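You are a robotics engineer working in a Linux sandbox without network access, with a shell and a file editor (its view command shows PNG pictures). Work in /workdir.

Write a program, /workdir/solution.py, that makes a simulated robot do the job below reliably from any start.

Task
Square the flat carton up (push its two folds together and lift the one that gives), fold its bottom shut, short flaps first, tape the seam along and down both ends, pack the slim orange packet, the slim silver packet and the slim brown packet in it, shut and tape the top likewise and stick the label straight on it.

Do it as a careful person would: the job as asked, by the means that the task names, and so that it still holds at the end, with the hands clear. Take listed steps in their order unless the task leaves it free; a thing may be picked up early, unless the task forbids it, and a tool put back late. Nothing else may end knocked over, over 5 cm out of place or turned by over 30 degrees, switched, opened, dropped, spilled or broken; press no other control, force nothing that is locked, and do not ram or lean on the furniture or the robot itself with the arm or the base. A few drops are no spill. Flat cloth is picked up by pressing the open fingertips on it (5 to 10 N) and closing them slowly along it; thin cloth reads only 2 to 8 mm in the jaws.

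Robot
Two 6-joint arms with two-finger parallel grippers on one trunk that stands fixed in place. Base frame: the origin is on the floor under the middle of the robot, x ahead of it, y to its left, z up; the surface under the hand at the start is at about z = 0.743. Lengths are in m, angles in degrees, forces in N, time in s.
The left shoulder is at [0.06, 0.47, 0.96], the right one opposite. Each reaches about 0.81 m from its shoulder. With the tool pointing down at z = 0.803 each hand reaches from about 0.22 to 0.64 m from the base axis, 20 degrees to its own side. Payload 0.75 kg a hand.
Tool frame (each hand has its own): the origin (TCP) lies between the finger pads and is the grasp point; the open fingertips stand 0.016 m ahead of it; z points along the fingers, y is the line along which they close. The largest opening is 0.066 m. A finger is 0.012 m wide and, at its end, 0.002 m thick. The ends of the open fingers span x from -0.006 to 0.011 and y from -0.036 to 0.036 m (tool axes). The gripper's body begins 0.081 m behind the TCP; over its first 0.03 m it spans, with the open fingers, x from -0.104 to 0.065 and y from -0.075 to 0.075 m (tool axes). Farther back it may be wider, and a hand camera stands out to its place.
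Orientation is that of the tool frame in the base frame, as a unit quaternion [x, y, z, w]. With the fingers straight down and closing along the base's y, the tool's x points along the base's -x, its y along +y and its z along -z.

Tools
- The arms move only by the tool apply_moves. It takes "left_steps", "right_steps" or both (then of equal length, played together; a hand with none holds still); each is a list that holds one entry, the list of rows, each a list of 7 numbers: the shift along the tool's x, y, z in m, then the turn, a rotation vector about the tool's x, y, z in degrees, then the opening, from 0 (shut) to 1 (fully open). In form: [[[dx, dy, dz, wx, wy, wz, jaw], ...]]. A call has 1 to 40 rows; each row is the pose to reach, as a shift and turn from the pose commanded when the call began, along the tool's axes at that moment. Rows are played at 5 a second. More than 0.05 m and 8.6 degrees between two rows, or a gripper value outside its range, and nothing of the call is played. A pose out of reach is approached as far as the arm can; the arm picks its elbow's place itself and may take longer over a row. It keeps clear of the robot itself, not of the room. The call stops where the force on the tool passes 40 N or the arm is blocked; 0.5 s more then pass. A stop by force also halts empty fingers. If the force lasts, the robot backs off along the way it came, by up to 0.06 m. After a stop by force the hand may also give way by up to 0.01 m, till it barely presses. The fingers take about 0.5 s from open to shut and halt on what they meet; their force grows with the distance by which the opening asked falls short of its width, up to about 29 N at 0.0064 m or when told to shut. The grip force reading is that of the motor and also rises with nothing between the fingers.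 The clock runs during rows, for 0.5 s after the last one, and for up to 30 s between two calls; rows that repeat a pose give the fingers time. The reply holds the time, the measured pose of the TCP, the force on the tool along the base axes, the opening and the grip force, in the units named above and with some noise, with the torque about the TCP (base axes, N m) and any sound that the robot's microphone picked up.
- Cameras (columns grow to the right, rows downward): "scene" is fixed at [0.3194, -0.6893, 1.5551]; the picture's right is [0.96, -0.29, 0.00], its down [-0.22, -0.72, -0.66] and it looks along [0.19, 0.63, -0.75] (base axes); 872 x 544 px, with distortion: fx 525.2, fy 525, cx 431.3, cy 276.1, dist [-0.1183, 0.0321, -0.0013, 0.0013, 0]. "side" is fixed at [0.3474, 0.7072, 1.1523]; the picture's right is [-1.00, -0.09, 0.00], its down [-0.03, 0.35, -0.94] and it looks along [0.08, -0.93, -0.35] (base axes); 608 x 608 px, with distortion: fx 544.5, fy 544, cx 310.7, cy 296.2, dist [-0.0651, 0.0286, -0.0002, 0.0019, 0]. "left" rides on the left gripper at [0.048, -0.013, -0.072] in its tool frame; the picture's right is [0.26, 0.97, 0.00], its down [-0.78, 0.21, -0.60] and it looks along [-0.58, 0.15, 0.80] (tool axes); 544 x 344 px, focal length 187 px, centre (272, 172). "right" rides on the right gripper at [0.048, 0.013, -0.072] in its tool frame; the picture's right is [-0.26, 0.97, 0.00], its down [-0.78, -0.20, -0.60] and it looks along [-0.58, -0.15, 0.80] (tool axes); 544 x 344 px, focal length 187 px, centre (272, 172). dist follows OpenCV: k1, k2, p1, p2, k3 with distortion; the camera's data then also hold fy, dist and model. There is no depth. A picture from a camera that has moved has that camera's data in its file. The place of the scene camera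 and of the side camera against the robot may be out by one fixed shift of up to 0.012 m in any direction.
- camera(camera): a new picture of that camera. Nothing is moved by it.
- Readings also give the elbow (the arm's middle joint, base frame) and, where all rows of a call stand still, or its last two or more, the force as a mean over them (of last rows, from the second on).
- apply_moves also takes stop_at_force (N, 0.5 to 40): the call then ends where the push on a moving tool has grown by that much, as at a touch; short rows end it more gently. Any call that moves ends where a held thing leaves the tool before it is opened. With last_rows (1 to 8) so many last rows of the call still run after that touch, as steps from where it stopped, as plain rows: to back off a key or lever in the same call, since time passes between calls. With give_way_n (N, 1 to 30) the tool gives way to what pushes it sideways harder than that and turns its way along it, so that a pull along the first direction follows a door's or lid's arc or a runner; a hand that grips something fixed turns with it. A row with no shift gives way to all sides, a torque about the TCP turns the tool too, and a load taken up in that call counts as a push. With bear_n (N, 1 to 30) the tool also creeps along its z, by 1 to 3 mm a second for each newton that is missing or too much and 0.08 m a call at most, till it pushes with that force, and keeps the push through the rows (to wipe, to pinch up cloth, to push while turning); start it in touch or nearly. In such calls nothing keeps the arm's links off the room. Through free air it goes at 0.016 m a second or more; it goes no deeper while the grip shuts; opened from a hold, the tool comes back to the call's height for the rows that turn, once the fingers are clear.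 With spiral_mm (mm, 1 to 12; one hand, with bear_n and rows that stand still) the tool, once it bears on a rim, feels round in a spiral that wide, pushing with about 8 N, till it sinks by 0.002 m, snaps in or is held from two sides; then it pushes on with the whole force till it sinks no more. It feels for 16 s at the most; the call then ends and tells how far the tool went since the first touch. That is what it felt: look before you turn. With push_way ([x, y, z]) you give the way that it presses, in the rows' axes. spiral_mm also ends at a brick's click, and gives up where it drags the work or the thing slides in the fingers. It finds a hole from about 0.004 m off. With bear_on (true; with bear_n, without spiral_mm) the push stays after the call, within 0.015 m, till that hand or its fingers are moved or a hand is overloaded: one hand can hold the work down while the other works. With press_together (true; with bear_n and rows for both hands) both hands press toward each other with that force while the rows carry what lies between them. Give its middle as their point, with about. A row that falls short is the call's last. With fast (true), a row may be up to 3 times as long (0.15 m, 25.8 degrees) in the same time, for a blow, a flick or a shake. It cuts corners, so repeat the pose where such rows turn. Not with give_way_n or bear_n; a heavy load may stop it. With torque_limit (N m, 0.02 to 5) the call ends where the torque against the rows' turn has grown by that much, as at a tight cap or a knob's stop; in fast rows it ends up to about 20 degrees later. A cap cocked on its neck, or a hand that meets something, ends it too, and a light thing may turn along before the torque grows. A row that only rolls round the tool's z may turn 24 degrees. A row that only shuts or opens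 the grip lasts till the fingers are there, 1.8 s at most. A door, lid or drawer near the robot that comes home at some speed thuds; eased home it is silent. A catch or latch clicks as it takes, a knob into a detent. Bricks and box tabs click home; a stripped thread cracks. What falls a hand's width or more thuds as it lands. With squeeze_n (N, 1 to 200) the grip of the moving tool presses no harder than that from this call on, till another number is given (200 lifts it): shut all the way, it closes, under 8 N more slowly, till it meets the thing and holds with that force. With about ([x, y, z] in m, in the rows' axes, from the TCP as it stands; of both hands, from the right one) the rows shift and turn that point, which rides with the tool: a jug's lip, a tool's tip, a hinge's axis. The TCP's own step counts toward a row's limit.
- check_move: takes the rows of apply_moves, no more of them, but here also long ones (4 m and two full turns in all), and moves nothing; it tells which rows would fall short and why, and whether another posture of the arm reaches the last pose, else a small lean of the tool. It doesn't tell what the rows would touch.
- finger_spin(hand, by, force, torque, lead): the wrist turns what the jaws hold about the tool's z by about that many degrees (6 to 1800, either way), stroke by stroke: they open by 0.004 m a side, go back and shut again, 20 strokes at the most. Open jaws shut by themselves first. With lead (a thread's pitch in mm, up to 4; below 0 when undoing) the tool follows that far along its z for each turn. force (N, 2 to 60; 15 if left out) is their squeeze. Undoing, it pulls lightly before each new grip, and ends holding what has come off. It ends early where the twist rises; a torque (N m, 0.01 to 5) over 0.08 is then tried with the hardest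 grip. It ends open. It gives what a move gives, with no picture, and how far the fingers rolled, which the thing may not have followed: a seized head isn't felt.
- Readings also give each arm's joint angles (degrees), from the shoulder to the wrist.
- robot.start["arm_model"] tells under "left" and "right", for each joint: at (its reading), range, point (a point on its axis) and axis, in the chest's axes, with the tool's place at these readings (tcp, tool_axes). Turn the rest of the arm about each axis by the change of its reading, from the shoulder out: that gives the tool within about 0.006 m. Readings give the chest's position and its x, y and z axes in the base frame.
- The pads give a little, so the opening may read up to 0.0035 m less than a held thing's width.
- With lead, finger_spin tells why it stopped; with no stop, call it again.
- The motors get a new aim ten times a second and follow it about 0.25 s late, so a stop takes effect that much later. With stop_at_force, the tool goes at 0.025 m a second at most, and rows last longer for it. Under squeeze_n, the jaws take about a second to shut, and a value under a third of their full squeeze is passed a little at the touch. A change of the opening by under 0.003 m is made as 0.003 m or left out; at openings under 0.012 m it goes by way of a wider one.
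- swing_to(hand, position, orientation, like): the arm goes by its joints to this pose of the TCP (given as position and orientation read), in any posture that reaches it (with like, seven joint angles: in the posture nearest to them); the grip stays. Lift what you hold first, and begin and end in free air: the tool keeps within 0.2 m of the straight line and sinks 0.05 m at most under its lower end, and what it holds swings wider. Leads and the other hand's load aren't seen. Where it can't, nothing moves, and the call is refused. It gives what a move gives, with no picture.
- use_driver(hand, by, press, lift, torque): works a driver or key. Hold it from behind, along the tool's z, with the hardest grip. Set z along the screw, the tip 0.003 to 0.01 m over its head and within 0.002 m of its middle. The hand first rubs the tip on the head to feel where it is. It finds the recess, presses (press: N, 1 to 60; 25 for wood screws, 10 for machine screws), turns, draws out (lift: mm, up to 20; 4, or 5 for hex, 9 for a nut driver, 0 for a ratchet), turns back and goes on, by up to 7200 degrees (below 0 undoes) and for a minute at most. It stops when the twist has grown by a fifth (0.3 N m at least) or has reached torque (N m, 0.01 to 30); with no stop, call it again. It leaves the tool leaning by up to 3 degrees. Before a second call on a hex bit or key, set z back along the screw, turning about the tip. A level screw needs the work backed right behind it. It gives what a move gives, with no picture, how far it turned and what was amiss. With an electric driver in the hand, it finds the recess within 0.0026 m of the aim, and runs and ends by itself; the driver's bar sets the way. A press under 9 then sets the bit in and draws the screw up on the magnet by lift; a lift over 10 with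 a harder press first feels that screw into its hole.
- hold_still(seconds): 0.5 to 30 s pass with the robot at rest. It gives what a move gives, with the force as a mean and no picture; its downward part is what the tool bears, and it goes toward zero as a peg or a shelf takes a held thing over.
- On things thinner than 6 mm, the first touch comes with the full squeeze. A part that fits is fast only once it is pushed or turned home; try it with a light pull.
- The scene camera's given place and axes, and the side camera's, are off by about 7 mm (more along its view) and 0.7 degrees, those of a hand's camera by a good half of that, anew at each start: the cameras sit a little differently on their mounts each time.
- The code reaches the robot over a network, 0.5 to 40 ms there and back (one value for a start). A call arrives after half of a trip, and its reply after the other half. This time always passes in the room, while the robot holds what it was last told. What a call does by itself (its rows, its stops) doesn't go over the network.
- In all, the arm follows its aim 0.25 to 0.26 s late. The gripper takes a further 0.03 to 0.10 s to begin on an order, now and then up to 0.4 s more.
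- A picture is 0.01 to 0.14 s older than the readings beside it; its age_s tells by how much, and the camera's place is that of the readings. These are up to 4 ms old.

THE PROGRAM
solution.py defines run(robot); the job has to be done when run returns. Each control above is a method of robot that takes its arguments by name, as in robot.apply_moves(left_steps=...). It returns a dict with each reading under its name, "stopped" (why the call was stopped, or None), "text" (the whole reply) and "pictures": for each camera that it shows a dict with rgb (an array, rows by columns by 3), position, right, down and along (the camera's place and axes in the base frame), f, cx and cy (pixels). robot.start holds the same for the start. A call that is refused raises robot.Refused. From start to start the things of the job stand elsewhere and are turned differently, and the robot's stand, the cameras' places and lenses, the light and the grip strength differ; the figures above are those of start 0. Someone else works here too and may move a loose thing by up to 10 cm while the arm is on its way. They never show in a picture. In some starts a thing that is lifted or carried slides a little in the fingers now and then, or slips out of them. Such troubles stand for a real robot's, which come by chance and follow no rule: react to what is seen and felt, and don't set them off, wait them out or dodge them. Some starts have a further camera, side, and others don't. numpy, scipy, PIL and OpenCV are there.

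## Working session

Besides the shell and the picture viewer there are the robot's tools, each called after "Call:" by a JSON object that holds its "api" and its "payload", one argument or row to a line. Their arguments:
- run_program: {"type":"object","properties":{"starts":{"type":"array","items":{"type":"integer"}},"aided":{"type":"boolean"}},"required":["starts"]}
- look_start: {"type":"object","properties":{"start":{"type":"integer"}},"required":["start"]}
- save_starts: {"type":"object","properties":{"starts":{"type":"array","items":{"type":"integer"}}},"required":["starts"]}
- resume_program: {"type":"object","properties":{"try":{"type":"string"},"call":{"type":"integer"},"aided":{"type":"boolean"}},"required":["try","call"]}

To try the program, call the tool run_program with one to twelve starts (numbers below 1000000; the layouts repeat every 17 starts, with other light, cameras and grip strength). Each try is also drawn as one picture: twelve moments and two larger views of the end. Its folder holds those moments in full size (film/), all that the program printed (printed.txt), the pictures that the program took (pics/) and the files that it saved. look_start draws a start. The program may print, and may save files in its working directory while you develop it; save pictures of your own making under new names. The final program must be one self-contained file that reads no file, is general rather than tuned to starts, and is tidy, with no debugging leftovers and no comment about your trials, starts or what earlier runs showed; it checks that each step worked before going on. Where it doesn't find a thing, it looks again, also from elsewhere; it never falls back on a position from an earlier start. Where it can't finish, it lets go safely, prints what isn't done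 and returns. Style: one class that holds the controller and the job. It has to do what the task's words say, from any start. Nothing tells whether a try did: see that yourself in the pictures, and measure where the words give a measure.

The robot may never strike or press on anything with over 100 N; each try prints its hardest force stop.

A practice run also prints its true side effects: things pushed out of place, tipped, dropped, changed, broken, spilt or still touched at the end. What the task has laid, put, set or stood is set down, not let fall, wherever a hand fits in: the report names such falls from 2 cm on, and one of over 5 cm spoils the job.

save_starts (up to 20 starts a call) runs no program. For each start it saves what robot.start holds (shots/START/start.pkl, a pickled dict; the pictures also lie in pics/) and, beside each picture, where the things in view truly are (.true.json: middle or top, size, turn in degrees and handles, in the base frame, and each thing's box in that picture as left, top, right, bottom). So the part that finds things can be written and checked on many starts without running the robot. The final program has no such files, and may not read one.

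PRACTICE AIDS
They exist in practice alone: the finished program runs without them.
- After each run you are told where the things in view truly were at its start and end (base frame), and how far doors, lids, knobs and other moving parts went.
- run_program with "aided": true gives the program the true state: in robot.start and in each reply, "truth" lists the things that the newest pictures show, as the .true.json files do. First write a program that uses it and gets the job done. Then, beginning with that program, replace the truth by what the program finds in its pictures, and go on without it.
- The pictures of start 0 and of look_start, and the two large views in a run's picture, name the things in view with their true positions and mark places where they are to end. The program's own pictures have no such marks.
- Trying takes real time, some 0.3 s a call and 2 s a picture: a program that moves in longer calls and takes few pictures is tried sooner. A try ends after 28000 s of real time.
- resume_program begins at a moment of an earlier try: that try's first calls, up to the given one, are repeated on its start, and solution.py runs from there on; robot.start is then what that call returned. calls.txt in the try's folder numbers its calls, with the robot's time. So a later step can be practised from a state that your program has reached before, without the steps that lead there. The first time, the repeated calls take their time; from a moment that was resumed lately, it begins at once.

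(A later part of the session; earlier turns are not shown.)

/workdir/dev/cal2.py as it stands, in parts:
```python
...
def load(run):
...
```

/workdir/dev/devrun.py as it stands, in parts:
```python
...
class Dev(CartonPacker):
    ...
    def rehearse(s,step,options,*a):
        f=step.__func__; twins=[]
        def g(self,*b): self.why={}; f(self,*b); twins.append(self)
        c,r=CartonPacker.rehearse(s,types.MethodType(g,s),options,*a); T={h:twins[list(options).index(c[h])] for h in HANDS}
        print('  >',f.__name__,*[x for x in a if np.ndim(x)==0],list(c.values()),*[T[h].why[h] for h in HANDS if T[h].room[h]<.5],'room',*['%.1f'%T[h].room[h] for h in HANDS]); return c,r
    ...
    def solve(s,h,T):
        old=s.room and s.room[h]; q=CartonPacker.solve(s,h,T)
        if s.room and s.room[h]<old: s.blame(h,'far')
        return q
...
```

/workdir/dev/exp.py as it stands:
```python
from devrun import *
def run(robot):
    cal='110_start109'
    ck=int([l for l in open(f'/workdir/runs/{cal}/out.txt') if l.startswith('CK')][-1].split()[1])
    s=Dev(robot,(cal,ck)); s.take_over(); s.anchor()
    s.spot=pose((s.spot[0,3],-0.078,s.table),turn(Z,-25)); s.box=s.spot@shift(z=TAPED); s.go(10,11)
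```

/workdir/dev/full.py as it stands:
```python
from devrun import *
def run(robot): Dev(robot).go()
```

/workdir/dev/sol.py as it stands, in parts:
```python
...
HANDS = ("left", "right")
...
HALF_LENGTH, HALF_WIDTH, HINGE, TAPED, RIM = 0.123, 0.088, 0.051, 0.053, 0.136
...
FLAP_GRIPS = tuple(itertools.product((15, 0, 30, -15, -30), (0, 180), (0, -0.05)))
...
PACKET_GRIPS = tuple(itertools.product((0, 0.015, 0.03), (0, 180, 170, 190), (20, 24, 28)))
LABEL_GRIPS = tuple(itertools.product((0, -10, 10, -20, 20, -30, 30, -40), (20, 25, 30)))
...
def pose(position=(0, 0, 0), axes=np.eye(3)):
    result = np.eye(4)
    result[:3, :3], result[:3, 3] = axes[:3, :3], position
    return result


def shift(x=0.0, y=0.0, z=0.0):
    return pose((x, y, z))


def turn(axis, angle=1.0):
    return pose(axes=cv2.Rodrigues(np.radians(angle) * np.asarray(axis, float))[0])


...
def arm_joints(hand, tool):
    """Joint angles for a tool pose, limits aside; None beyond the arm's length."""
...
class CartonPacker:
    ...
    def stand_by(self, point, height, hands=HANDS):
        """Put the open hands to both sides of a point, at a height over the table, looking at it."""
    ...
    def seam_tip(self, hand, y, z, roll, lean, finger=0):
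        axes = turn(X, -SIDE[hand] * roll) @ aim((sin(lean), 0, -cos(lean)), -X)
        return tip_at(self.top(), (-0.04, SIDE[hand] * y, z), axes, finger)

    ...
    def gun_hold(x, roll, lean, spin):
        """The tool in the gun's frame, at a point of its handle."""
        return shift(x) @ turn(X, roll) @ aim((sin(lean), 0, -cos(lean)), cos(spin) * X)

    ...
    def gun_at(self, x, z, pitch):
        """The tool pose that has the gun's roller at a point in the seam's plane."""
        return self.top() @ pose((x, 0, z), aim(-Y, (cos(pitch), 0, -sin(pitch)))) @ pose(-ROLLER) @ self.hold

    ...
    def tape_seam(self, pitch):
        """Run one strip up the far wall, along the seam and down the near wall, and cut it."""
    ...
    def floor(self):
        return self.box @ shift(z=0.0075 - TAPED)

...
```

Call:
{"api": "resume_program", "payload": {
  "try": "108_start109",
  "call": 461,
  "aided": true
}}

```text
start 109: the program ran to its end; ended at 914 s after 106 calls; force stops 0; side effects: none; picture: runs/112_start109/film.png
truly, at the start (base frame, m): slim orange packet middle [0.269, 0.298, 0.749], turned 94.0 degrees; flat carton inside top [0.378, 0.008, 0.826], turned -101.0 degrees; slim silver packet middle [0.362, 0.264, 0.749], turned 89.0 degrees; slim brown packet middle [0.45, 0.231, 0.749], turned -87.0 degrees; label middle [0.56, 0.212, 0.812], turned -107.0 degrees; flat carton front bottom flap middle [0.33, 0.018, 0.739], turned to 0.0 degrees (shut 90.0, open 0.0); flat carton left bottom flap middle [0.341, 0.052, 0.746], turned to 0.0 degrees (shut 90.0, open 0.0); flat carton back bottom flap middle [0.297, -0.149, 0.749], turned to 0.0 degrees (shut 90.0, open 0.0); flat carton right bottom flap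 middle [0.294, -0.184, 0.742], turned to -0.0 degrees (shut 90.0, open 0.0); flat carton left wall middle [0.429, 0.034, 0.746], turned to 2.0 degrees (shut 90.0, open 0.0); flat carton back wall middle [0.389, -0.167, 0.749], turned to 178.0 degrees (shut 90.0, open 0.0); flat carton right wall middle [0.382, -0.202, 0.742], turned to 2.0 degrees (shut 90.0, open 0.0); flat carton left top flap middle [0.517, 0.017, 0.746], turned to 0.0 degrees (shut 90.0, open 0.0); flat carton front top flap middle [0.514, -0.019, 0.739], turned to 0.0 degrees (shut 90.0, open 0.0); flat carton back top flap middle [0.481, -0.185, 0.749], turned to 0.0 degrees (shut 90.0, open 0.0); label feeder middle [0.585, 0.204, 0.775], turned -107.0 degrees
truly, at the end (base frame, m): flat carton middle [0.448, 0.001, 0.789], turned -26.0 degrees; slim orange packet middle [0.429, -0.022, 0.756], turned -26.0 degrees; flat carton inside top [0.409, -0.077, 0.745], turned -26.0 degrees; slim silver packet middle [0.379, -0.126, 0.756], turned 154.0 degrees; slim brown packet middle [0.45, 0.233, 0.749], turned -86.0 degrees; label middle [0.56, 0.212, 0.812], turned -107.0 degrees; flat carton back top flap middle [0.372, -0.156, 0.883], turned to -0.2 degrees (shut 90.0, open 0.0); flat carton front top flap middle [0.447, 0.0, 0.883], turned to 1.0 degrees (shut 90.0, open 0.0); flat carton left top flap middle [0.3, -0.024, 0.879], turned to 0.0 degrees (shut 90.0, open 0.0); flat carton right top flap middle [0.519, -0.131, 0.879], turned to -0.0 degrees (shut 90.0, open 0.0); flat carton back wall middle [0.372, -0.155, 0.789], turned to 90.3 degrees (shut 90.0, open 0.0); flat carton left wall middle [0.3, -0.024, 0.789], turned to 89.7 degrees (shut 90.0, open 0.0); flat carton right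 wall middle [0.519, -0.131, 0.789], turned to 89.7 degrees (shut 90.0, open 0.0); flat carton back bottom flap middle [0.391, -0.117, 0.739], turned to 90.3 degrees (shut 90.0, open 0.0); flat carton left bottom flap middle [0.339, -0.043, 0.743], turned to 90.0 degrees (shut 90.0, open 0.0); flat carton front bottom flap middle [0.429, -0.038, 0.739], turned to 90.3 degrees (shut 90.0, open 0.0)
truly, parts that move: flat carton front bottom flap turns from 90 (shut) to 0 (open) degrees: 0 at the start, 0 to 90.5 on the way, 90.3 at the end; flat carton left bottom flap turns from 90 (shut) to 0 (open) degrees: 0 at the start, 0 to 158.4 on the way, 90 at the end; flat carton back bottom flap turns from 90 (shut) to 0 (open) degrees: 0 at the start, -0.2 to 90.5 on the way, 90.3 at the end; flat carton right bottom flap turns from 90 (shut) to 0 (open) degrees: -0 at the start, -0 to 148 on the way, 90 at the end; flat carton left wall turns from 90 (shut) to 0 (open) degrees: 2 at the start, 2 to 135 on the way, 89.7 at the end; flat carton back wall turns from 90 (shut) to 0 (open) degrees: 178 at the start, 45 to 178 on the way, 90.3 at the end; flat carton right wall turns from 90 (shut) to 0 (open) degrees: 2 at the start, 2 to 135 on the way, 89.7 at the end; flat carton left top flap turns from 90 (shut) to 0 (open) degrees: 0 at the start, 0 to 0 on the way, 0 at the end
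```

```bash
cd /workdir; cut -c1-170 runs/112_start109/out.txt
```

```text
  box 95 moved 3 err 2,-0 0.2 score 0.84 at 0.412,-0.076 -26
  packet silver 105 err -3,3 0 score 0.66
  > pack silver -1 [(0, 0, 24), (0, 0, 20)] room 1.0 1.0
  > pack silver -1 [(0, 0, 24), (0, 0, 20)] room 1.0 1.0
  packet silver 108 err 3,4 1 score 0.85
  middle 115 False
!! 115 ['pack_packet:1559', 'pack:1360'] c 0.448,0.001,0.789 y-26 t90 w90 b91,91,90,90 t0,-0,1,-0
Couldn't pack the silver packet: the fingers may have the silver packet by its end only
  box 127 moved 0 err 2,-0 0.2 score 0.82 at 0.412,-0.075 -26
  inbox 130 silver score -0.10 seen -31,-88 true -161,229,-41 -62
  box 135 moved 0 err 1,-0 0.2 score 0.82 at 0.412,-0.075 -26
  packet silver 145 err 2,3 -0 score 0.53
  > pack silver -1 [(0, 0, 24), (0, 0, 20)] room 1.0 1.0
  > pack silver -1 [(0, 0, 24), (0, 0, 20)] room 1.0 1.0
  packet silver 148 err -8,3 0 score 0.86
  box 161 moved 0 err 1,-0 0.4 score 0.39 at 0.411,-0.075 -26
  box 173 moved 0 err 1,-0 0.2 score 0.83 at 0.412,-0.075 -26
  inbox 176 silver score 0.86 seen -15,-9 true -7,-7,-34 -0
CK 176 10:pack_packet t 882.1 c 0.448,0.001,0.789 y-26 t90 w90 b90,90,90,90 t0,-0,1,-0
  > shove -1 [0, 0] room 1.0 1.0
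  box 191 moved 0 err 1,0 0.3 score 0.82 at 0.412,-0.075 -26
  inbox 194 silver score 0.85 seen -4,-58 true -6,-58,-34 -0
CK 194 11:make_room t 914.1 c 0.448,0.001,0.789 y-26 t90 w90 b90,90,90,90 t0,-0,1,-0
```

```bash
cd /workdir/dev; cp full.py exp.py; cat > scan14c.py <<'E'
from devrun import *
import io,contextlib
class Fake:
    start=pickle.load(open('/workdir/shots/14/start.pkl','rb'))
os.chdir('/tmp')
class W(Dev):
    def tape(s,o):
        s.target['left']=s.solve('left',s.seam_tip('left',.035,.003,0,35,1)); s.hold=s.gun_hold(0,0,50,0)
        q=arm_joints('right',shift(-0.03, -0.17, 0.02) @ s.gun_at(0.17, 0, 80))
        if q is not None: s.target['right']=q
        s.tape_seam(o)
p=W(Fake()); p.table=.732; p.room=None
n=np.array([.759,.651])
def prep(B,h):
    p.box=B@shift(z=h); p.room=dict(left=1.,right=1.); p.why={}; p.target={k:np.array([50,14,85,0,82,50.]) for k in HANDS}
    p.stand_by(p.box[:3,3],h+RIM+.05); p.room=None
def R_(step,opts,*a):
    b=io.StringIO()
    with contextlib.redirect_stdout(b): c,r=p.rehearse(step,opts,*a)
    why=' '.join(re.findall(r'[lr]@\d+ \w+',b.getvalue()))
    return '%s %.1f %s;'%(step.__name__[:9],max(r,-9),why) if r<.1 else ''
for x,y in eval(sys.argv[1]):
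  for yaw in eval(sys.argv[2]):
    B=pose((x,y,p.table),turn(Z,yaw)); p.spot=B; out=[]
    for h in (RIM,TAPED):
        prep(B,h); out+=[R_(p.fold_short_flaps,(0,5,10,-5,15,20)),R_(p.fold_long_flaps,(0,10,-10,20,30)),R_(p.tape,(12,16,20,24))]
        out+=[R_(p.place_box,FLAP_GRIPS),'|']
    p.packet=pose((.36,.33,p.table),turn(Z,-50)); p.label=pose((.439,.469,.806),turn(Z,40))
    out+=[R_(p.pack,PACKET_GRIPS[:12],'orange',1)]; p.packet=p.floor(); out+=[R_(p.shove,(0,180),1),R_(p.shove,(0,180),-1),R_(p.stick_label,LABEL_GRIPS)]
    print(x,y,yaw,'%.3f |'%(n@(x,y)-.3075),*[o for o in out if o],flush=True)
E
nohup nice ./py scan14c.py "[(.47,.035),(.5,0),(.53,-.035),(.56,-.07)]" "(-50,-40,-30,-20,-10)" > /tmp/scan.txt 2>&1 &
sleep 20; cat /tmp/scan.txt
```

```text
0.47 0.035 -50 0.072 | fold_shor -9.0 r@1091 far; tape -9.0 r@1267 far; place_box -9.0 r@1033 far; | fold_shor -9.0 r@1100 far; fold_long 0.0 r@1132 q5; tape -9.0 r@1267 far; | shove -9.0 r@1416 far; shove -9.0 r@1416 far;
0.47 0.035 -40 0.072 | fold_shor -9.0 r@1091 far; tape -9.0 r@1267 far; place_box -9.0 r@1033 far; | fold_shor -9.0 r@1086 far; tape -9.0 r@1267 far; | shove -9.0 r@1416 far; shove -9.0 r@1416 far;
0.47 0.035 -30 0.072 | fold_shor -9.0 r@1091 far; tape -9.0 r@1273 far; place_box -9.0 r@1033 far; | fold_shor -9.0 r@1091 far; tape -9.0 r@1267 far; | shove -9.0 r@1416 far; shove -9.0 r@1416 far;
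0.47 0.035 -20 0.072 | fold_shor -9.0 r@1091 far; tape -9.0 r@1273 far; place_box -0.2 r@1033 q3; | fold_shor -9.0 r@1091 far; tape -9.0 r@1273 far; | shove -9.0 r@1416 far; shove -9.0 r@1416 far;
```

Call:
{"api": "run_program", "payload": {
  "starts": [119,120,121,122,123,124,125,126,127,128,129,130],
  "aided": true
}}

```text
start 119: the program ran to its end; ended at 1298 s after 805 calls; force stops 0; side effects: none; picture: runs/113_start119/film.png
truly, at the start (base frame, m): flat carton middle [0.492, -0.134, 0.736], turned -95.0 degrees; slim orange packet middle [0.389, 0.081, 0.746], turned -105.0 degrees; flat carton inside top [0.447, -0.13, 0.823], turned -95.0 degrees; slim silver packet middle [0.479, 0.113, 0.746], turned -95.0 degrees; slim brown packet middle [0.564, 0.106, 0.746], turned -97.0 degrees; label middle [0.655, 0.112, 0.81], turned -95.0 degrees; flat carton left bottom flap middle [0.405, -0.091, 0.743], turned to 0.0 degrees (shut 90.0, open 0.0); flat carton front bottom flap middle [0.398, -0.125, 0.736], turned to 0.0 degrees (shut 90.0, open 0.0); flat carton back bottom flap middle [0.383, -0.295, 0.746], turned to 0.0 degrees (shut 90.0, open 0.0); flat carton left wall middle [0.495, -0.099, 0.743], turned to 2.0 degrees (shut 90.0, open 0.0); flat carton right bottom flap middle [0.383, -0.33, 0.739], turned to -0.0 degrees (shut 90.0, open 0.0); flat carton back wall middle [0.476, -0.303, 0.746], turned to 178.0 degrees (shut 90.0, open 0.0); label feeder middle [0.68, 0.11, 0.772], turned -95.0 degrees; flat carton left top flap middle [0.584, -0.107, 0.743], turned to 0.0 degrees (shut 90.0, open 0.0); flat carton right wall middle [0.473, -0.338, 0.739], turned to 2.0 degrees (shut 90.0, open 0.0);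 flat carton front top flap middle [0.585, -0.142, 0.736], turned to 0.0 degrees (shut 90.0, open 0.0)
truly, at the end (base frame, m): flat carton middle [0.453, -0.015, 0.787], turned -25.0 degrees; slim orange packet middle [0.47, -0.054, 0.753], turned -25.0 degrees; flat carton inside top [0.417, -0.093, 0.742], turned -25.0 degrees; slim silver packet middle [0.378, -0.14, 0.753], turned -25.0 degrees; slim brown packet middle [0.4, -0.086, 0.753], turned -25.0 degrees; label middle [0.378, -0.115, 0.839], turned -115.0 degrees; flat carton back wall middle [0.378, -0.171, 0.787], turned to 89.4 degrees (shut 90.0, open 0.0); flat carton back top flap middle [0.396, -0.132, 0.837], turned to 90.2 degrees (shut 90.0, open 0.0); flat carton left top flap middle [0.344, -0.061, 0.834], turned to 89.9 degrees (shut 90.0, open 0.0); flat carton front top flap middle [0.435, -0.054, 0.837], turned to 90.0 degrees (shut 90.0, open 0.0); flat carton left wall middle [0.305, -0.042, 0.787], turned to 90.6 degrees (shut 90.0, open 0.0); flat carton right top flap middle [0.487, -0.126, 0.834], turned to 89.9 degrees (shut 90.0, open 0.0); red tape gun middle [0.467, -0.56, 0.763], turned 5.0 degrees; flat carton back bottom flap middle [0.396, -0.132, 0.736], turned to 90.0 degrees (shut 90.0, open 0.0); flat carton right wall middle [0.526, -0.144, 0.787], turned to 90.6 degrees (shut 90.0, open 0.0); flat carton left bottom flap middle [0.344, -0.061, 0.74], turned to 89.7 degrees (shut 90.0, open 0.0)
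truly, parts that move: flat carton left bottom flap turns from 90 (shut) to 0 (open) degrees: 0 at the start, 0 to 150.7 on the way, 89.7 at the end; flat carton front bottom flap turns from 90 (shut) to 0 (open) degrees: 0 at the start, -0.6 to 90.3 on the way, 90 at the end; flat carton back bottom flap turns from 90 (shut) to 0 (open) degrees: 0 at the start, -0.8 to 90.4 on the way, 90 at the end; flat carton left wall turns from 90 (shut) to 0 (open) degrees: 2 at the start, 2 to 135 on the way, 90.6 at the end; flat carton right bottom flap turns from 90 (shut) to 0 (open) degrees: -0 at the start, -0 to 148.2 on the way, 89.7 at the end; flat carton back wall turns from 90 (shut) to 0 (open) degrees: 178 at the start, 45 to 178 on the way, 89.4 at the end; flat carton left top flap turns from 90 (shut) to 0 (open) degrees: 0 at the start, 0 to 142.5 on the way, 89.9 at the end; flat carton right wall turns from 90 (shut) to 0 (open) degrees: 2 at the start, 2 to 135 on the way, 90.6 at the end

start 120: the program ran to its end; ended at 1277 s after 764 calls; force stops 0; side effects: none; picture: runs/113_start120/film.png
truly, at the start (base frame, m): flat carton middle [0.483, -0.062, 0.736], turned -71.0 degrees; slim orange packet middle [0.343, 0.146, 0.746], turned -77.0 degrees; flat carton inside top [0.441, -0.076, 0.823], turned -71.0 degrees; slim silver packet middle [0.423, 0.22, 0.746], turned -80.0 degrees; slim brown packet middle [0.505, 0.226, 0.746], turned -79.0 degrees; label middle [0.613, 0.261, 0.809], turned -101.0 degrees; flat carton left bottom flap middle [0.386, -0.058, 0.743], turned to 0.0 degrees (shut 90.0, open 0.0); flat carton front bottom flap middle [0.394, -0.092, 0.736], turned to 0.0 degrees (shut 90.0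, open 0.0); flat carton left wall middle [0.471, -0.028, 0.743], turned to 2.0 degrees (shut 90.0, open 0.0); label feeder middle [0.639, 0.257, 0.772], turned -101.0 degrees; flat carton back bottom flap middle [0.449, -0.253, 0.746], turned to 0.0 degrees (shut 90.0, open 0.0); flat carton left top flap middle [0.557, 0.001, 0.743], turned to 0.0 degrees (shut 90.0, open 0.0); flat carton front top flap middle [0.572, -0.031, 0.736], turned to 0.0 degrees (shut 90.0, open 0.0); flat carton back wall middle [0.538, -0.222, 0.746], turned to 178.0 degrees (shut 90.0, open 0.0); flat carton right bottom flap middle [0.464, -0.285, 0.739], turned to -0.0 degrees (shut 90.0, open 0.0); flat carton right wall middle [0.549, -0.256, 0.739], turned to 2.0 degrees (shut 90.0, open 0.0)
truly, at the end (base frame, m): flat carton middle [0.459, 0.002, 0.786], turned -24.0 degrees; slim orange packet middle [0.469, -0.034, 0.753], turned -24.0 degrees; flat carton inside top [0.424, -0.077, 0.742], turned -24.0 degrees; slim silver packet middle [0.399, -0.13, 0.753], turned -24.0 degrees; slim brown packet middle [0.428, -0.081, 0.753], turned -24.0 degrees; label middle [0.384, -0.104, 0.839], turned -114.0 degrees; flat carton back wall middle [0.388, -0.156, 0.786], turned to 89.9 degrees (shut 90.0, open 0.0); flat carton back top flap middle [0.406, -0.117, 0.837], turned to 90.2 degrees (shut 90.0, open 0.0); flat carton left top flap middle [0.351, -0.045, 0.833], turned to 90.5 degrees (shut 90.0, open 0.0); flat carton front top flap middle [0.441, -0.037, 0.837], turned to 90.2 degrees (shut 90.0, open 0.0); flat carton left wall middle [0.312, -0.028, 0.786], turned to 90.1 degrees (shut 90.0, open 0.0); flat carton right top flap middle [0.495, -0.109, 0.833], turned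 to 90.0 degrees (shut 90.0, open 0.0); flat carton back bottom flap middle [0.406, -0.117, 0.736], turned to 90.0 degrees (shut 90.0, open 0.0); flat carton left bottom flap middle [0.351, -0.045, 0.74], turned to 89.7 degrees (shut 90.0, open 0.0); flat carton right wall middle [0.535, -0.126, 0.786], turned to 90.1 degrees (shut 90.0, open 0.0); flat carton front bottom flap middle [0.441, -0.037, 0.736], turned to 90.0 degrees (shut 90.0, open 0.0)
truly, parts that move: flat carton left bottom flap turns from 90 (shut) to 0 (open) degrees: 0 at the start, 0 to 156.6 on the way, 89.7 at the end; flat carton front bottom flap turns from 90 (shut) to 0 (open) degrees: 0 at the start, 0 to 90.5 on the way, 90 at the end; flat carton left wall turns from 90 (shut) to 0 (open) degrees: 2 at the start, 2 to 135 on the way, 90.1 at the end; flat carton back bottom flap turns from 90 (shut) to 0 (open) degrees: 0 at the start, -1.2 to 90.5 on the way, 90 at the end; flat carton left top flap turns from 90 (shut) to 0 (open) degrees: 0 at the start, 0 to 149.3 on the way, 90.5 at the end; flat carton front top flap turns from 90 (shut) to 0 (open) degrees: 0 at the start, -0.1 to 90.3 on the way, 90.2 at the end; flat carton back wall turns from 90 (shut) to 0 (open) degrees: 178 at the start, 45 to 178 on the way, 89.9 at the end; flat carton right bottom flap turns from 90 (shut) to 0 (open) degrees: -0 at the start, -0.1 to 146.6 on the way, 89.7 at the end

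start 121: the program ran to its end; ended at 1413 s after 855 calls; force stops 0; side effects: none; picture: runs/113_start121/film.png
truly, at the start (base frame, m): flat carton middle [0.384, -0.075, 0.741], turned -68.0 degrees; slim orange packet middle [0.34, 0.137, 0.75], turned -22.0 degrees; flat carton inside top [0.343, -0.092, 0.827], turned -68.0 degrees; slim silver packet middle [0.35, 0.3, 0.75], turned 84.0 degrees; slim brown packet middle [0.492, 0.185, 0.75], turned 74.0 degrees; label middle [0.63, 0.228, 0.814], turned -118.0 degrees; flat carton left bottom flap middle [0.288, -0.077, 0.747], turned to 0.0 degrees (shut 90.0, open 0.0); flat carton front bottom flap middle [0.298, -0.111, 0.741], turned to 0.0 degrees (shut 90.0, open 0.0); flat carton left wall middle [0.371, -0.043, 0.747], turned to 2.0 degrees (shut 90.0, open 0.0); label feeder middle [0.653, 0.215, 0.776], turned -118.0 degrees; flat carton left top flap middle [0.454, -0.009, 0.747], turned to 0.0 degrees (shut 90.0, open 0.0); flat carton front top flap middle [0.471, -0.04, 0.741], turned to 0.0 degrees (shut 90.0, open 0.0); flat carton back bottom flap middle [0.362, -0.268, 0.75], turned to 0.0 degrees (shut 90.0, open 0.0); flat carton back wall middle [0.449, -0.232, 0.75], turned to 178.0 degrees (shut 90.0, open 0.0); flat carton back top flap middle [0.536, -0.197, 0.75], turned to 0.0 degrees (shut 90.0, open 0.0)
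truly, at the end (base frame, m): flat carton middle [0.455, -0.001, 0.791], turned -26.0 degrees; slim orange packet middle [0.452, -0.031, 0.757], turned -26.0 degrees; flat carton inside top [0.417, -0.079, 0.747], turned -26.0 degrees; slim silver packet middle [0.399, -0.135, 0.757], turned -26.0 degrees; slim brown packet middle [0.421, -0.08, 0.757], turned -25.0 degrees; label middle [0.379, -0.104, 0.844], turned -116.0 degrees; flat carton back wall middle [0.381, -0.158, 0.791], turned to 91.0 degrees (shut 90.0, open 0.0); flat carton back top flap middle [0.4, -0.119, 0.842], turned to 90.2 degrees (shut 90.0, open 0.0); flat carton left top flap middle [0.348, -0.044, 0.838], turned to 90.3 degrees (shut 90.0, open 0.0); flat carton front top flap middle [0.436, -0.04, 0.842], turned to 90.2 degrees (shut 90.0, open 0.0); flat carton left wall middle [0.309, -0.026, 0.791], turned to 89.0 degrees (shut 90.0, open 0.0); flat carton right top flap middle [0.488, -0.115, 0.838], turned to 89.9 degrees (shut 90.0, open 0.0); red tape gun middle [0.521, -0.489, 0.768], turned 13.0 degrees; flat carton left bottom flap middle [0.348, -0.044, 0.744], turned to 89.7 degrees (shut 90.0, open 0.0); flat carton back bottom flap middle [0.4, -0.119, 0.741], turned to 90.0 degrees (shut 90.0, open 0.0); flat carton right wall middle [0.528, -0.133, 0.791], turned to 89.0 degrees (shut 90.0, open 0.0)
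truly, parts that move: flat carton left bottom flap turns from 90 (shut) to 0 (open) degrees: 0 at the start, 0 to 157 on the way, 89.7 at the end; flat carton front bottom flap turns from 90 (shut) to 0 (open) degrees: 0 at the start, 0 to 90.5 on the way, 90 at the end; flat carton left wall turns from 90 (shut) to 0 (open) degrees: 2 at the start, 2 to 135 on the way, 89 at the end; flat carton left top flap turns from 90 (shut) to 0 (open) degrees: 0 at the start, 0 to 149 on the way, 90.3 at the end; flat carton front top flap turns from 90 (shut) to 0 (open) degrees: 0 at the start, -0.4 to 90.3 on the way, 90.2 at the end; flat carton back bottom flap turns from 90 (shut) to 0 (open) degrees: 0 at the start, -0.8 to 90.4 on the way, 90 at the end; flat carton back wall turns from 90 (shut) to 0 (open) degrees: 178 at the start, 45 to 178 on the way, 91 at the end; flat carton back top flap turns from 90 (shut) to 0 (open) degrees: 0 at the start, -0.2 to 90.3 on the way, 90.2 at the end

start 122: the program ran to its end; ended at 1563 s after 727 calls; force stops 0; side effects: none; picture: runs/113_start122/film.png
truly, at the start (base frame, m): flat carton middle [0.449, -0.103, 0.737], turned -105.0 degrees; slim orange packet middle [0.306, 0.143, 0.746], turned -88.0 degrees; flat carton inside top [0.406, -0.091, 0.823], turned -105.0 degrees; slim silver packet middle [0.39, 0.204, 0.746], turned -87.0 degrees; slim brown packet middle [0.5, 0.156, 0.746], turned -91.0 degrees; label middle [0.591, 0.145, 0.81], turned -94.0 degrees; flat carton left bottom flap middle [0.371, -0.045, 0.744], turned to 0.0 degrees (shut 90.0, open 0.0); flat carton front bottom flap middle [0.358, -0.078, 0.737], turned to 0.0 degrees (shut 90.0, open 0.0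); flat carton left wall middle [0.458, -0.069, 0.744], turned to 2.0 degrees (shut 90.0, open 0.0); flat carton back bottom flap middle [0.314, -0.242, 0.747], turned to 0.0 degrees (shut 90.0, open 0.0); flat carton left top flap middle [0.545, -0.093, 0.744], turned to 0.0 degrees (shut 90.0, open 0.0); flat carton back wall middle [0.404, -0.267, 0.747], turned to 178.0 degrees (shut 90.0, open 0.0); flat carton front top flap middle [0.54, -0.128, 0.737], turned to 0.0 degrees (shut 90.0, open 0.0); flat carton right bottom flap middle [0.308, -0.277, 0.74], turned to -0.0 degrees (shut 90.0, open 0.0); label feeder middle [0.617, 0.143, 0.772], turned -94.0 degrees; flat carton right wall middle [0.395, -0.301, 0.74], turned to 2.0 degrees (shut 90.0, open 0.0)
truly, at the end (base frame, m): flat carton middle [0.474, -0.034, 0.871], turned 151.0 degrees; slim orange packet middle [0.306, 0.143, 0.746], turned -88.0 degrees; flat carton inside top [0.431, -0.11, 0.916], turned 151.0 degrees; slim silver packet middle [0.39, 0.204, 0.746], turned -87.0 degrees; slim brown packet middle [0.5, 0.156, 0.746], turned -91.0 degrees; label middle [0.591, 0.145, 0.81], turned -94.0 degrees; flat carton back bottom flap middle [0.4, -0.152, 0.948], turned to 53.4 degrees (shut 90.0, open 0.0); flat carton back wall middle [0.383, -0.182, 0.871], turned to 92.3 degrees (shut 90.0, open 0.0); flat carton left bottom flap middle [0.497, -0.145, 0.918], turned to 90.0 degrees (shut 90.0, open 0.0); flat carton right bottom flap middle [0.359, -0.071, 0.918], turned to 90.3 degrees (shut 90.0, open 0.0); flat carton front bottom flap middle [0.457, -0.064, 0.948], turned to 53.4 degrees (shut 90.0, open 0.0); flat carton left wall middle [0.534, -0.168, 0.871], turned to 87.7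 degrees (shut 90.0, open 0.0); flat carton right wall middle [0.322, -0.048, 0.871], turned to 87.7 degrees (shut 90.0, open 0.0); flat carton back top flap middle [0.383, -0.181, 0.778], turned to 1.7 degrees (shut 90.0, open 0.0); flat carton left top flap middle [0.534, -0.168, 0.782], turned to 0.0 degrees (shut 90.0, open 0.0); flat carton right top flap middle [0.322, -0.048, 0.782], turned to -0.0 degrees (shut 90.0, open 0.0)
truly, parts that move: flat carton left bottom flap turns from 90 (shut) to 0 (open) degrees: 0 at the start, 0 to 148.3 on the way, 90 at the end; flat carton front bottom flap turns from 90 (shut) to 0 (open) degrees: 0 at the start, 0 to 90.3 on the way, 53.4 at the end; flat carton left wall turns from 90 (shut) to 0 (open) degrees: 2 at the start, 2 to 135 on the way, 87.7 at the end; flat carton back bottom flap turns from 90 (shut) to 0 (open) degrees: 0 at the start, -0.2 to 90.3 on the way, 53.4 at the end; flat carton left top flap turns from 90 (shut) to 0 (open) degrees: 0 at the start, 0 to 0 on the way, 0 at the end; flat carton back wall turns from 90 (shut) to 0 (open) degrees: 178 at the start, 45 to 178 on the way, 92.3 at the end; flat carton front top flap turns from 90 (shut) to 0 (open) degrees: 0 at the start, -0.8 to 4.9 on the way, 1 at the end; flat carton right bottom flap turns from 90 (shut) to 0 (open) degrees: -0 at the start, -0 to 148.9 on the way, 90.3 at the end

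start 123: the program ran to its end; ended at 487 s after 307 calls; force stops 0; side effects: none; picture: runs/113_start123/film.png
truly, at the start (base frame, m): flat carton middle [0.45, 0.083, 0.743], turned -66.0 degrees; slim orange packet middle [0.345, 0.296, 0.752], turned -87.0 degrees; flat carton inside top [0.409, 0.065, 0.829], turned -66.0 degrees; slim silver packet middle [0.426, 0.317, 0.752], turned -98.0 degrees; slim brown packet middle [0.549, 0.396, 0.752], turned 82.0 degrees; label middle [0.655, 0.356, 0.816], turned -78.0 degrees; flat carton front bottom flap middle [0.364, 0.045, 0.743], turned to 0.0 degrees (shut 90.0, open 0.0); flat carton left bottom flap middle [0.354, 0.079, 0.749], turned to 0.0 degrees (shut 90.0, open 0.0); flat carton back bottom flap middle [0.434, -0.11, 0.752], turned to 0.0 degrees (shut 90.0, open 0.0); flat carton left wall middle [0.436, 0.115, 0.749], turned to 2.0 degrees (shut 90.0, open 0.0); flat carton right bottom flap middle [0.452, -0.14, 0.746], turned to -0.0 degrees (shut 90.0, open 0.0); flat carton back wall middle [0.52, -0.072, 0.752], turned to 178.0 degrees (shut 90.0, open 0.0); flat carton right wall middle [0.534, -0.104, 0.746], turned to 2.0 degrees (shut 90.0, open 0.0); flat carton left top flap middle [0.518, 0.152, 0.749], turned to 0.0 degrees (shut 90.0, open 0.0); flat carton front top flap middle [0.536, 0.122, 0.743], turned to 0.0 degrees (shut 90.0, open 0.0); flat carton back top flap middle [0.605, -0.033, 0.752], turned to 0.0 degrees (shut 90.0, open 0.0)
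truly, at the end (base frame, m): flat carton middle [0.491, -0.06, 0.743], turned -60.0 degrees; slim orange packet middle [0.345, 0.296, 0.752], turned -87.0 degrees; flat carton inside top [0.453, -0.083, 0.829], turned -60.0 degrees; slim silver packet middle [0.426, 0.317, 0.752], turned -98.0 degrees; slim brown packet middle [0.549, 0.396, 0.752], turned 82.0 degrees; label middle [0.655, 0.356, 0.816], turned -78.0 degrees; flat carton back bottom flap middle [0.496, -0.254, 0.752], turned to 0.7 degrees (shut 90.0, open 0.0); flat carton right bottom flap middle [0.517, -0.283, 0.746], turned to -0.3 degrees (shut 90.0, open 0.0); flat carton front bottom flap middle [0.41, -0.107, 0.743], turned to -0.2 degrees (shut 90.0, open 0.0); flat carton left bottom flap middle [0.396, -0.075, 0.749], turned to 0.5 degrees (shut 90.0, open 0.0); flat carton back wall middle [0.577, -0.207, 0.752], turned to 178.0 degrees (shut 90.0, open 0.0); flat carton right wall middle [0.594, -0.238, 0.746], turned to 2.0 degrees (shut 90.0, open 0.0); flat carton left wall middle [0.474, -0.03, 0.75], turned to 2.0 degrees (shut 90.0, open 0.0); red tape gun middle [0.6, -0.435, 0.77], turned -3.0 degrees
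truly, parts that move: flat carton front bottom flap turns from 90 (shut) to 0 (open) degrees: 0 at the start, -0.2 to 0.3 on the way, -0.2 at the end; flat carton left bottom flap turns from 90 (shut) to 0 (open) degrees: 0 at the start, 0 to 0.5 on the way, 0.5 at the end; flat carton back bottom flap turns from 90 (shut) to 0 (open) degrees: 0 at the start, 0 to 0.7 on the way, 0.7 at the end; flat carton left wall turns from 90 (shut) to 0 (open) degrees: 2 at the start, 2 to 4.3 on the way, 2 at the end; flat carton right bottom flap turns from 90 (shut) to 0 (open) degrees: -0 at the start, -0.3 to 0.4 on the way, -0.3 at the end; flat carton back wall turns from 90 (shut) to 0 (open) degrees: 178 at the start, 175.7 to 178 on the way, 178 at the end; flat carton right wall turns from 90 (shut) to 0 (open) degrees: 2 at the start, 2 to 3.6 on the way, 2 at the end; flat carton left top flap turns from 90 (shut) to 0 (open) degrees: 0 at the start, 0 to 0.1 on the way, 0 at the end

start 124: the program ran to its end; ended at 1320 s after 825 calls; force stops 0; side effects: none; picture: runs/113_start124/film.png
truly, at the start (base frame, m): flat carton middle [0.457, -0.124, 0.739], turned -85.0 degrees; slim orange packet middle [0.35, 0.216, 0.749], turned -79.0 degrees; flat carton inside top [0.413, -0.128, 0.826], turned -85.0 degrees; slim silver packet middle [0.438, 0.185, 0.749], turned -96.0 degrees; slim brown packet middle [0.529, 0.214, 0.749], turned -84.0 degrees; label middle [0.615, 0.118, 0.813], turned -95.0 degrees; flat carton left bottom flap middle [0.365, -0.097, 0.746], turned to 0.0 degrees (shut 90.0, open 0.0); flat carton front bottom flap middle [0.364, -0.132, 0.739], turned to 0.0 degrees (shut 90.0, open 0.0); flat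 carton left wall middle [0.454, -0.089, 0.746], turned to 2.0 degrees (shut 90.0, open 0.0); flat carton back bottom flap middle [0.378, -0.301, 0.749], turned to 0.0 degrees (shut 90.0, open 0.0); flat carton back wall middle [0.471, -0.294, 0.749], turned to 178.0 degrees (shut 90.0, open 0.0); flat carton right bottom flap middle [0.384, -0.336, 0.742], turned to -0.0 degrees (shut 90.0, open 0.0); flat carton left top flap middle [0.544, -0.082, 0.746], turned to 0.0 degrees (shut 90.0, open 0.0); flat carton front top flap middle [0.551, -0.117, 0.739], turned to 0.0 degrees (shut 90.0, open 0.0); flat carton right wall middle [0.474, -0.329, 0.742], turned to 2.0 degrees (shut 90.0, open 0.0); flat carton back top flap middle [0.565, -0.286, 0.749], turned to 0.0 degrees (shut 90.0, open 0.0)
truly, at the end (base frame, m): flat carton middle [0.462, -0.009, 0.79], turned -25.0 degrees; slim orange packet middle [0.455, -0.038, 0.756], turned -26.0 degrees; flat carton inside top [0.425, -0.088, 0.745], turned -25.0 degrees; slim silver packet middle [0.393, -0.137, 0.756], turned -25.0 degrees; slim brown packet middle [0.429, -0.09, 0.756], turned -25.0 degrees; label middle [0.388, -0.113, 0.842], turned -115.0 degrees; flat carton back wall middle [0.391, -0.168, 0.79], turned to 90.9 degrees (shut 90.0, open 0.0); flat carton back top flap middle [0.409, -0.129, 0.84], turned to 90.2 degrees (shut 90.0, open 0.0); flat carton left top flap middle [0.356, -0.055, 0.837], turned to 89.9 degrees (shut 90.0, open 0.0); flat carton front top flap middle [0.444, -0.048, 0.84], turned to 90.2 degrees (shut 90.0, open 0.0); flat carton left wall middle [0.316, -0.037, 0.79], turned to 89.1 degrees (shut 90.0, open 0.0); flat carton right top flap middle [0.498, -0.122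, 0.837], turned to 89.9 degrees (shut 90.0, open 0.0); flat carton back bottom flap middle [0.409, -0.129, 0.739], turned to 90.0 degrees (shut 90.0, open 0.0); flat carton right wall middle [0.537, -0.14, 0.79], turned to 89.1 degrees (shut 90.0, open 0.0); flat carton left bottom flap middle [0.356, -0.055, 0.743], turned to 89.7 degrees (shut 90.0, open 0.0); flat carton front bottom flap middle [0.444, -0.048, 0.739], turned to 90.0 degrees (shut 90.0, open 0.0)
truly, parts that move: flat carton left bottom flap turns from 90 (shut) to 0 (open) degrees: 0 at the start, 0 to 161.4 on the way, 89.7 at the end; flat carton front bottom flap turns from 90 (shut) to 0 (open) degrees: 0 at the start, 0 to 90.3 on the way, 90 at the end; flat carton left wall turns from 90 (shut) to 0 (open) degrees: 2 at the start, 2 to 135 on the way, 89.1 at the end; flat carton back bottom flap turns from 90 (shut) to 0 (open) degrees: 0 at the start, -0.2 to 90.3 on the way, 90 at the end; flat carton back wall turns from 90 (shut) to 0 (open) degrees: 178 at the start, 45 to 178 on the way, 90.9 at the end; flat carton right bottom flap turns from 90 (shut) to 0 (open) degrees: -0 at the start, -0 to 143 on the way, 89.7 at the end; flat carton left top flap turns from 90 (shut) to 0 (open) degrees: 0 at the start, 0 to 142.8 on the way, 89.9 at the end; flat carton front top flap turns from 90 (shut) to 0 (open) degrees: 0 at the start, -1.3 to 90.2 on the way, 90.2 at the end

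start 125: the program ran to its end; ended at 1219 s after 736 calls; force stops 0; side effects: none; picture: runs/113_start125/film.png
truly, at the start (base frame, m): flat carton middle [0.475, -0.005, 0.745], turned -90.0 degrees; slim orange packet middle [0.361, 0.273, 0.755], turned -91.0 degrees; flat carton inside top [0.43, -0.005, 0.832], turned -90.0 degrees; slim silver packet middle [0.446, 0.269, 0.755], turned -93.0 degrees; slim brown packet middle [0.531, 0.265, 0.755], turned -95.0 degrees; label middle [0.622, 0.276, 0.819], turned -93.0 degrees; flat carton left bottom flap middle [0.385, 0.031, 0.752], turned to 0.0 degrees (shut 90.0, open 0.0); flat carton front bottom flap middle [0.381, -0.004, 0.745], turned to 0.0 degrees (shut 90.0, open 0.0); flat carton left wall middle [0.475, 0.03, 0.752], turned to 2.0 degrees (shut 90.0, open 0.0); flat carton back bottom flap middle [0.38, -0.174, 0.755], turned to 0.0 degrees (shut 90.0, open 0.0); label feeder middle [0.648, 0.274, 0.781], turned -93.0 degrees; flat carton right bottom flap middle [0.384, -0.209, 0.748], turned to -0.0 degrees (shut 90.0, open 0.0); flat carton back wall middle [0.474, -0.175, 0.755], turned to 178.0 degrees (shut 90.0, open 0.0); flat carton left top flap middle [0.565, 0.03, 0.752], turned to 0.0 degrees (shut 90.0, open 0.0); flat carton right wall middle [0.474, -0.21, 0.748], turned to 2.0 degrees (shut 90.0, open 0.0); flat carton front top flap middle [0.568, -0.005, 0.745], turned to 0.0 degrees (shut 90.0, open 0.0)
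truly, at the end (base frame, m): flat carton middle [0.46, -0.006, 0.796], turned -26.0 degrees; slim orange packet middle [0.454, -0.036, 0.762], turned -26.0 degrees; flat carton inside top [0.422, -0.084, 0.751], turned -26.0 degrees; slim silver packet middle [0.399, -0.138, 0.762], turned -26.0 degrees; slim brown packet middle [0.453, -0.099, 0.762], turned 156.0 degrees; label middle [0.388, -0.108, 0.849], turned -115.0 degrees; flat carton back wall middle [0.385, -0.163, 0.796], turned to 90.4 degrees (shut 90.0, open 0.0); flat carton back top flap middle [0.404, -0.124, 0.846], turned to 90.2 degrees (shut 90.0, open 0.0); red tape gun middle [0.463, -0.408, 0.773], turned 8.0 degrees; flat carton left top flap middle [0.352, -0.05, 0.842], turned to 90.5 degrees (shut 90.0, open 0.0); flat carton front top flap middle [0.441, -0.045, 0.846], turned to 90.2 degrees (shut 90.0, open 0.0); flat carton left wall middle [0.313, -0.032, 0.796], turned to 89.6 degrees (shut 90.0, open 0.0); flat carton right top flap middle [0.493, -0.119, 0.843], turned to 90.0 degrees (shut 90.0, open 0.0); flat carton back bottom flap middle [0.404, -0.124, 0.745], turned to 90.0 degrees (shut 90.0, open 0.0); flat carton right wall middle [0.532, -0.138, 0.796], turned to 89.6 degrees (shut 90.0, open 0.0); flat carton left bottom flap middle [0.352, -0.05, 0.749], turned to 89.7 degrees (shut 90.0, open 0.0)
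truly, parts that move: flat carton left bottom flap turns from 90 (shut) to 0 (open) degrees: 0 at the start, 0 to 154.9 on the way, 89.7 at the end; flat carton front bottom flap turns from 90 (shut) to 0 (open) degrees: 0 at the start, -1.5 to 90.5 on the way, 90 at the end; flat carton left wall turns from 90 (shut) to 0 (open) degrees: 2 at the start, 2 to 135 on the way, 89.6 at the end; flat carton back bottom flap turns from 90 (shut) to 0 (open) degrees: 0 at the start, -2.4 to 90.5 on the way, 90 at the end; flat carton right bottom flap turns from 90 (shut) to 0 (open) degrees: -0 at the start, -0 to 149.9 on the way, 89.9 at the end; flat carton back wall turns from 90 (shut) to 0 (open) degrees: 178 at the start, 45 to 178 on the way, 90.4 at the end; flat carton left top flap turns from 90 (shut) to 0 (open) degrees: 0 at the start, 0 to 149.2 on the way, 90.5 at the end; flat carton right wall turns from 90 (shut) to 0 (open) degrees: 2 at the start, 2 to 135 on the way, 89.6 at the end

start 126: the program ran to its end; ended at 1311 s after 806 calls; force stops 0; side effects: none; picture: runs/113_start126/film.png
truly, at the start (base frame, m): flat carton middle [0.472, 0.002, 0.746], turned -101.0 degrees; slim orange packet middle [0.319, 0.3, 0.756], turned 94.0 degrees; flat carton inside top [0.428, 0.011, 0.833], turned -101.0 degrees; slim silver packet middle [0.412, 0.266, 0.756], turned 89.0 degrees; slim brown packet middle [0.5, 0.234, 0.756], turned -87.0 degrees; label middle [0.61, 0.214, 0.82], turned -107.0 degrees; flat carton front bottom flap middle [0.38, 0.02, 0.746], turned to 0.0 degrees (shut 90.0, open 0.0); flat carton left bottom flap middle [0.39, 0.054, 0.753], turned to 0.0 degrees (shut 90.0, open 0.0);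 flat carton left wall middle [0.479, 0.037, 0.753], turned to 2.0 degrees (shut 90.0, open 0.0); flat carton back bottom flap middle [0.347, -0.146, 0.756], turned to 0.0 degrees (shut 90.0, open 0.0); flat carton back wall middle [0.439, -0.165, 0.756], turned to 178.0 degrees (shut 90.0, open 0.0); flat carton right bottom flap middle [0.344, -0.182, 0.749], turned to -0.0 degrees (shut 90.0, open 0.0); flat carton right wall middle [0.432, -0.199, 0.749], turned to 2.0 degrees (shut 90.0, open 0.0); flat carton left top flap middle [0.567, 0.019, 0.753], turned to 0.0 degrees (shut 90.0, open 0.0); flat carton front top flap middle [0.564, -0.016, 0.746], turned to 0.0 degrees (shut 90.0, open 0.0); flat carton back top flap middle [0.531, -0.183, 0.756], turned to 0.0 degrees (shut 90.0, open 0.0)
truly, at the end (base frame, m): flat carton middle [0.464, -0.006, 0.797], turned -26.0 degrees; slim orange packet middle [0.45, -0.031, 0.763], turned 154.0 degrees; flat carton inside top [0.426, -0.085, 0.752], turned -26.0 degrees; slim brown packet middle [0.415, -0.078, 0.763], turned -26.0 degrees; label middle [0.386, -0.107, 0.85], turned -113.0 degrees; flat carton back wall middle [0.385, -0.161, 0.797], turned to 88.9 degrees (shut 90.0, open 0.0); flat carton back top flap middle [0.404, -0.122, 0.848], turned to 90.2 degrees (shut 90.0, open 0.0); flat carton left top flap middle [0.353, -0.05, 0.844], turned to 90.0 degrees (shut 90.0, open 0.0); flat carton front top flap middle [0.445, -0.045, 0.848], turned to 90.2 degrees (shut 90.0, open 0.0); flat carton left wall middle [0.315, -0.031, 0.797], turned to 91.1 degrees (shut 90.0, open 0.0); flat carton right top flap middle [0.496, -0.117, 0.842], turned to 92.1 degrees (shut 90.0, open 0.0); red tape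 gun middle [0.531, -0.417, 0.774], turned 14.0 degrees; flat carton back bottom flap middle [0.404, -0.122, 0.746], turned to 90.0 degrees (shut 90.0, open 0.0); flat carton right wall middle [0.534, -0.137, 0.797], turned to 91.1 degrees (shut 90.0, open 0.0); flat carton left bottom flap middle [0.353, -0.05, 0.75], turned to 89.7 degrees (shut 90.0, open 0.0); label feeder middle [0.635, 0.207, 0.782], turned -107.0 degrees
truly, parts that move: flat carton front bottom flap turns from 90 (shut) to 0 (open) degrees: 0 at the start, 0 to 90.4 on the way, 90.2 at the end; flat carton left bottom flap turns from 90 (shut) to 0 (open) degrees: 0 at the start, 0 to 154.6 on the way, 89.7 at the end; flat carton left wall turns from 90 (shut) to 0 (open) degrees: 2 at the start, 2 to 135 on the way, 91.1 at the end; flat carton back bottom flap turns from 90 (shut) to 0 (open) degrees: 0 at the start, -0.5 to 90.4 on the way, 90 at the end; flat carton back wall turns from 90 (shut) to 0 (open) degrees: 178 at the start, 45 to 178 on the way, 88.9 at the end; flat carton right bottom flap turns from 90 (shut) to 0 (open) degrees: -0 at the start, -0 to 149.1 on the way, 89.7 at the end; flat carton right wall turns from 90 (shut) to 0 (open) degrees: 2 at the start, 2 to 135 on the way, 91.1 at the end; flat carton left top flap turns from 90 (shut) to 0 (open) degrees: 0 at the start, -0.6 to 142.7 on the way, 90 at the end

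start 127: the program ran to its end; ended at 1235 s after 742 calls; force stops 0; side effects: none; picture: runs/113_start127/film.png
truly, at the start (base frame, m): flat carton middle [0.487, -0.069, 0.74], turned -92.0 degrees; slim orange packet middle [0.384, 0.264, 0.75], turned 113.0 degrees; flat carton inside top [0.443, -0.067, 0.827], turned -92.0 degrees; slim silver packet middle [0.478, 0.184, 0.75], turned -93.0 degrees; slim brown packet middle [0.554, 0.149, 0.75], turned -89.0 degrees; label middle [0.691, 0.171, 0.813], turned -122.0 degrees; flat carton left bottom flap middle [0.399, -0.031, 0.747], turned to 0.0 degrees (shut 90.0, open 0.0); flat carton front bottom flap middle [0.394, -0.066, 0.74], turned to 0.0 degrees (shut 90.0, open 0.0); flat carton back bottom flap middle [0.388, -0.235, 0.75], turned to 0.0 degrees (shut 90.0, open 0.0); flat carton left wall middle [0.488, -0.033, 0.747], turned to 2.0 degrees (shut 90.0, open 0.0); label feeder middle [0.713, 0.157, 0.776], turned -122.0 degrees; flat carton right bottom flap middle [0.391, -0.271, 0.743], turned to -0.0 degrees (shut 90.0, open 0.0); flat carton back wall middle [0.482, -0.238, 0.75], turned to 178.0 degrees (shut 90.0, open 0.0); flat carton left top flap middle [0.578, -0.036, 0.747], turned to 0.0 degrees (shut 90.0, open 0.0); flat carton right wall middle [0.481, -0.274, 0.743], turned to 2.0 degrees (shut 90.0, open 0.0); flat carton front top flap middle [0.581, -0.071, 0.74], turned to 0.0 degrees (shut 90.0, open 0.0)
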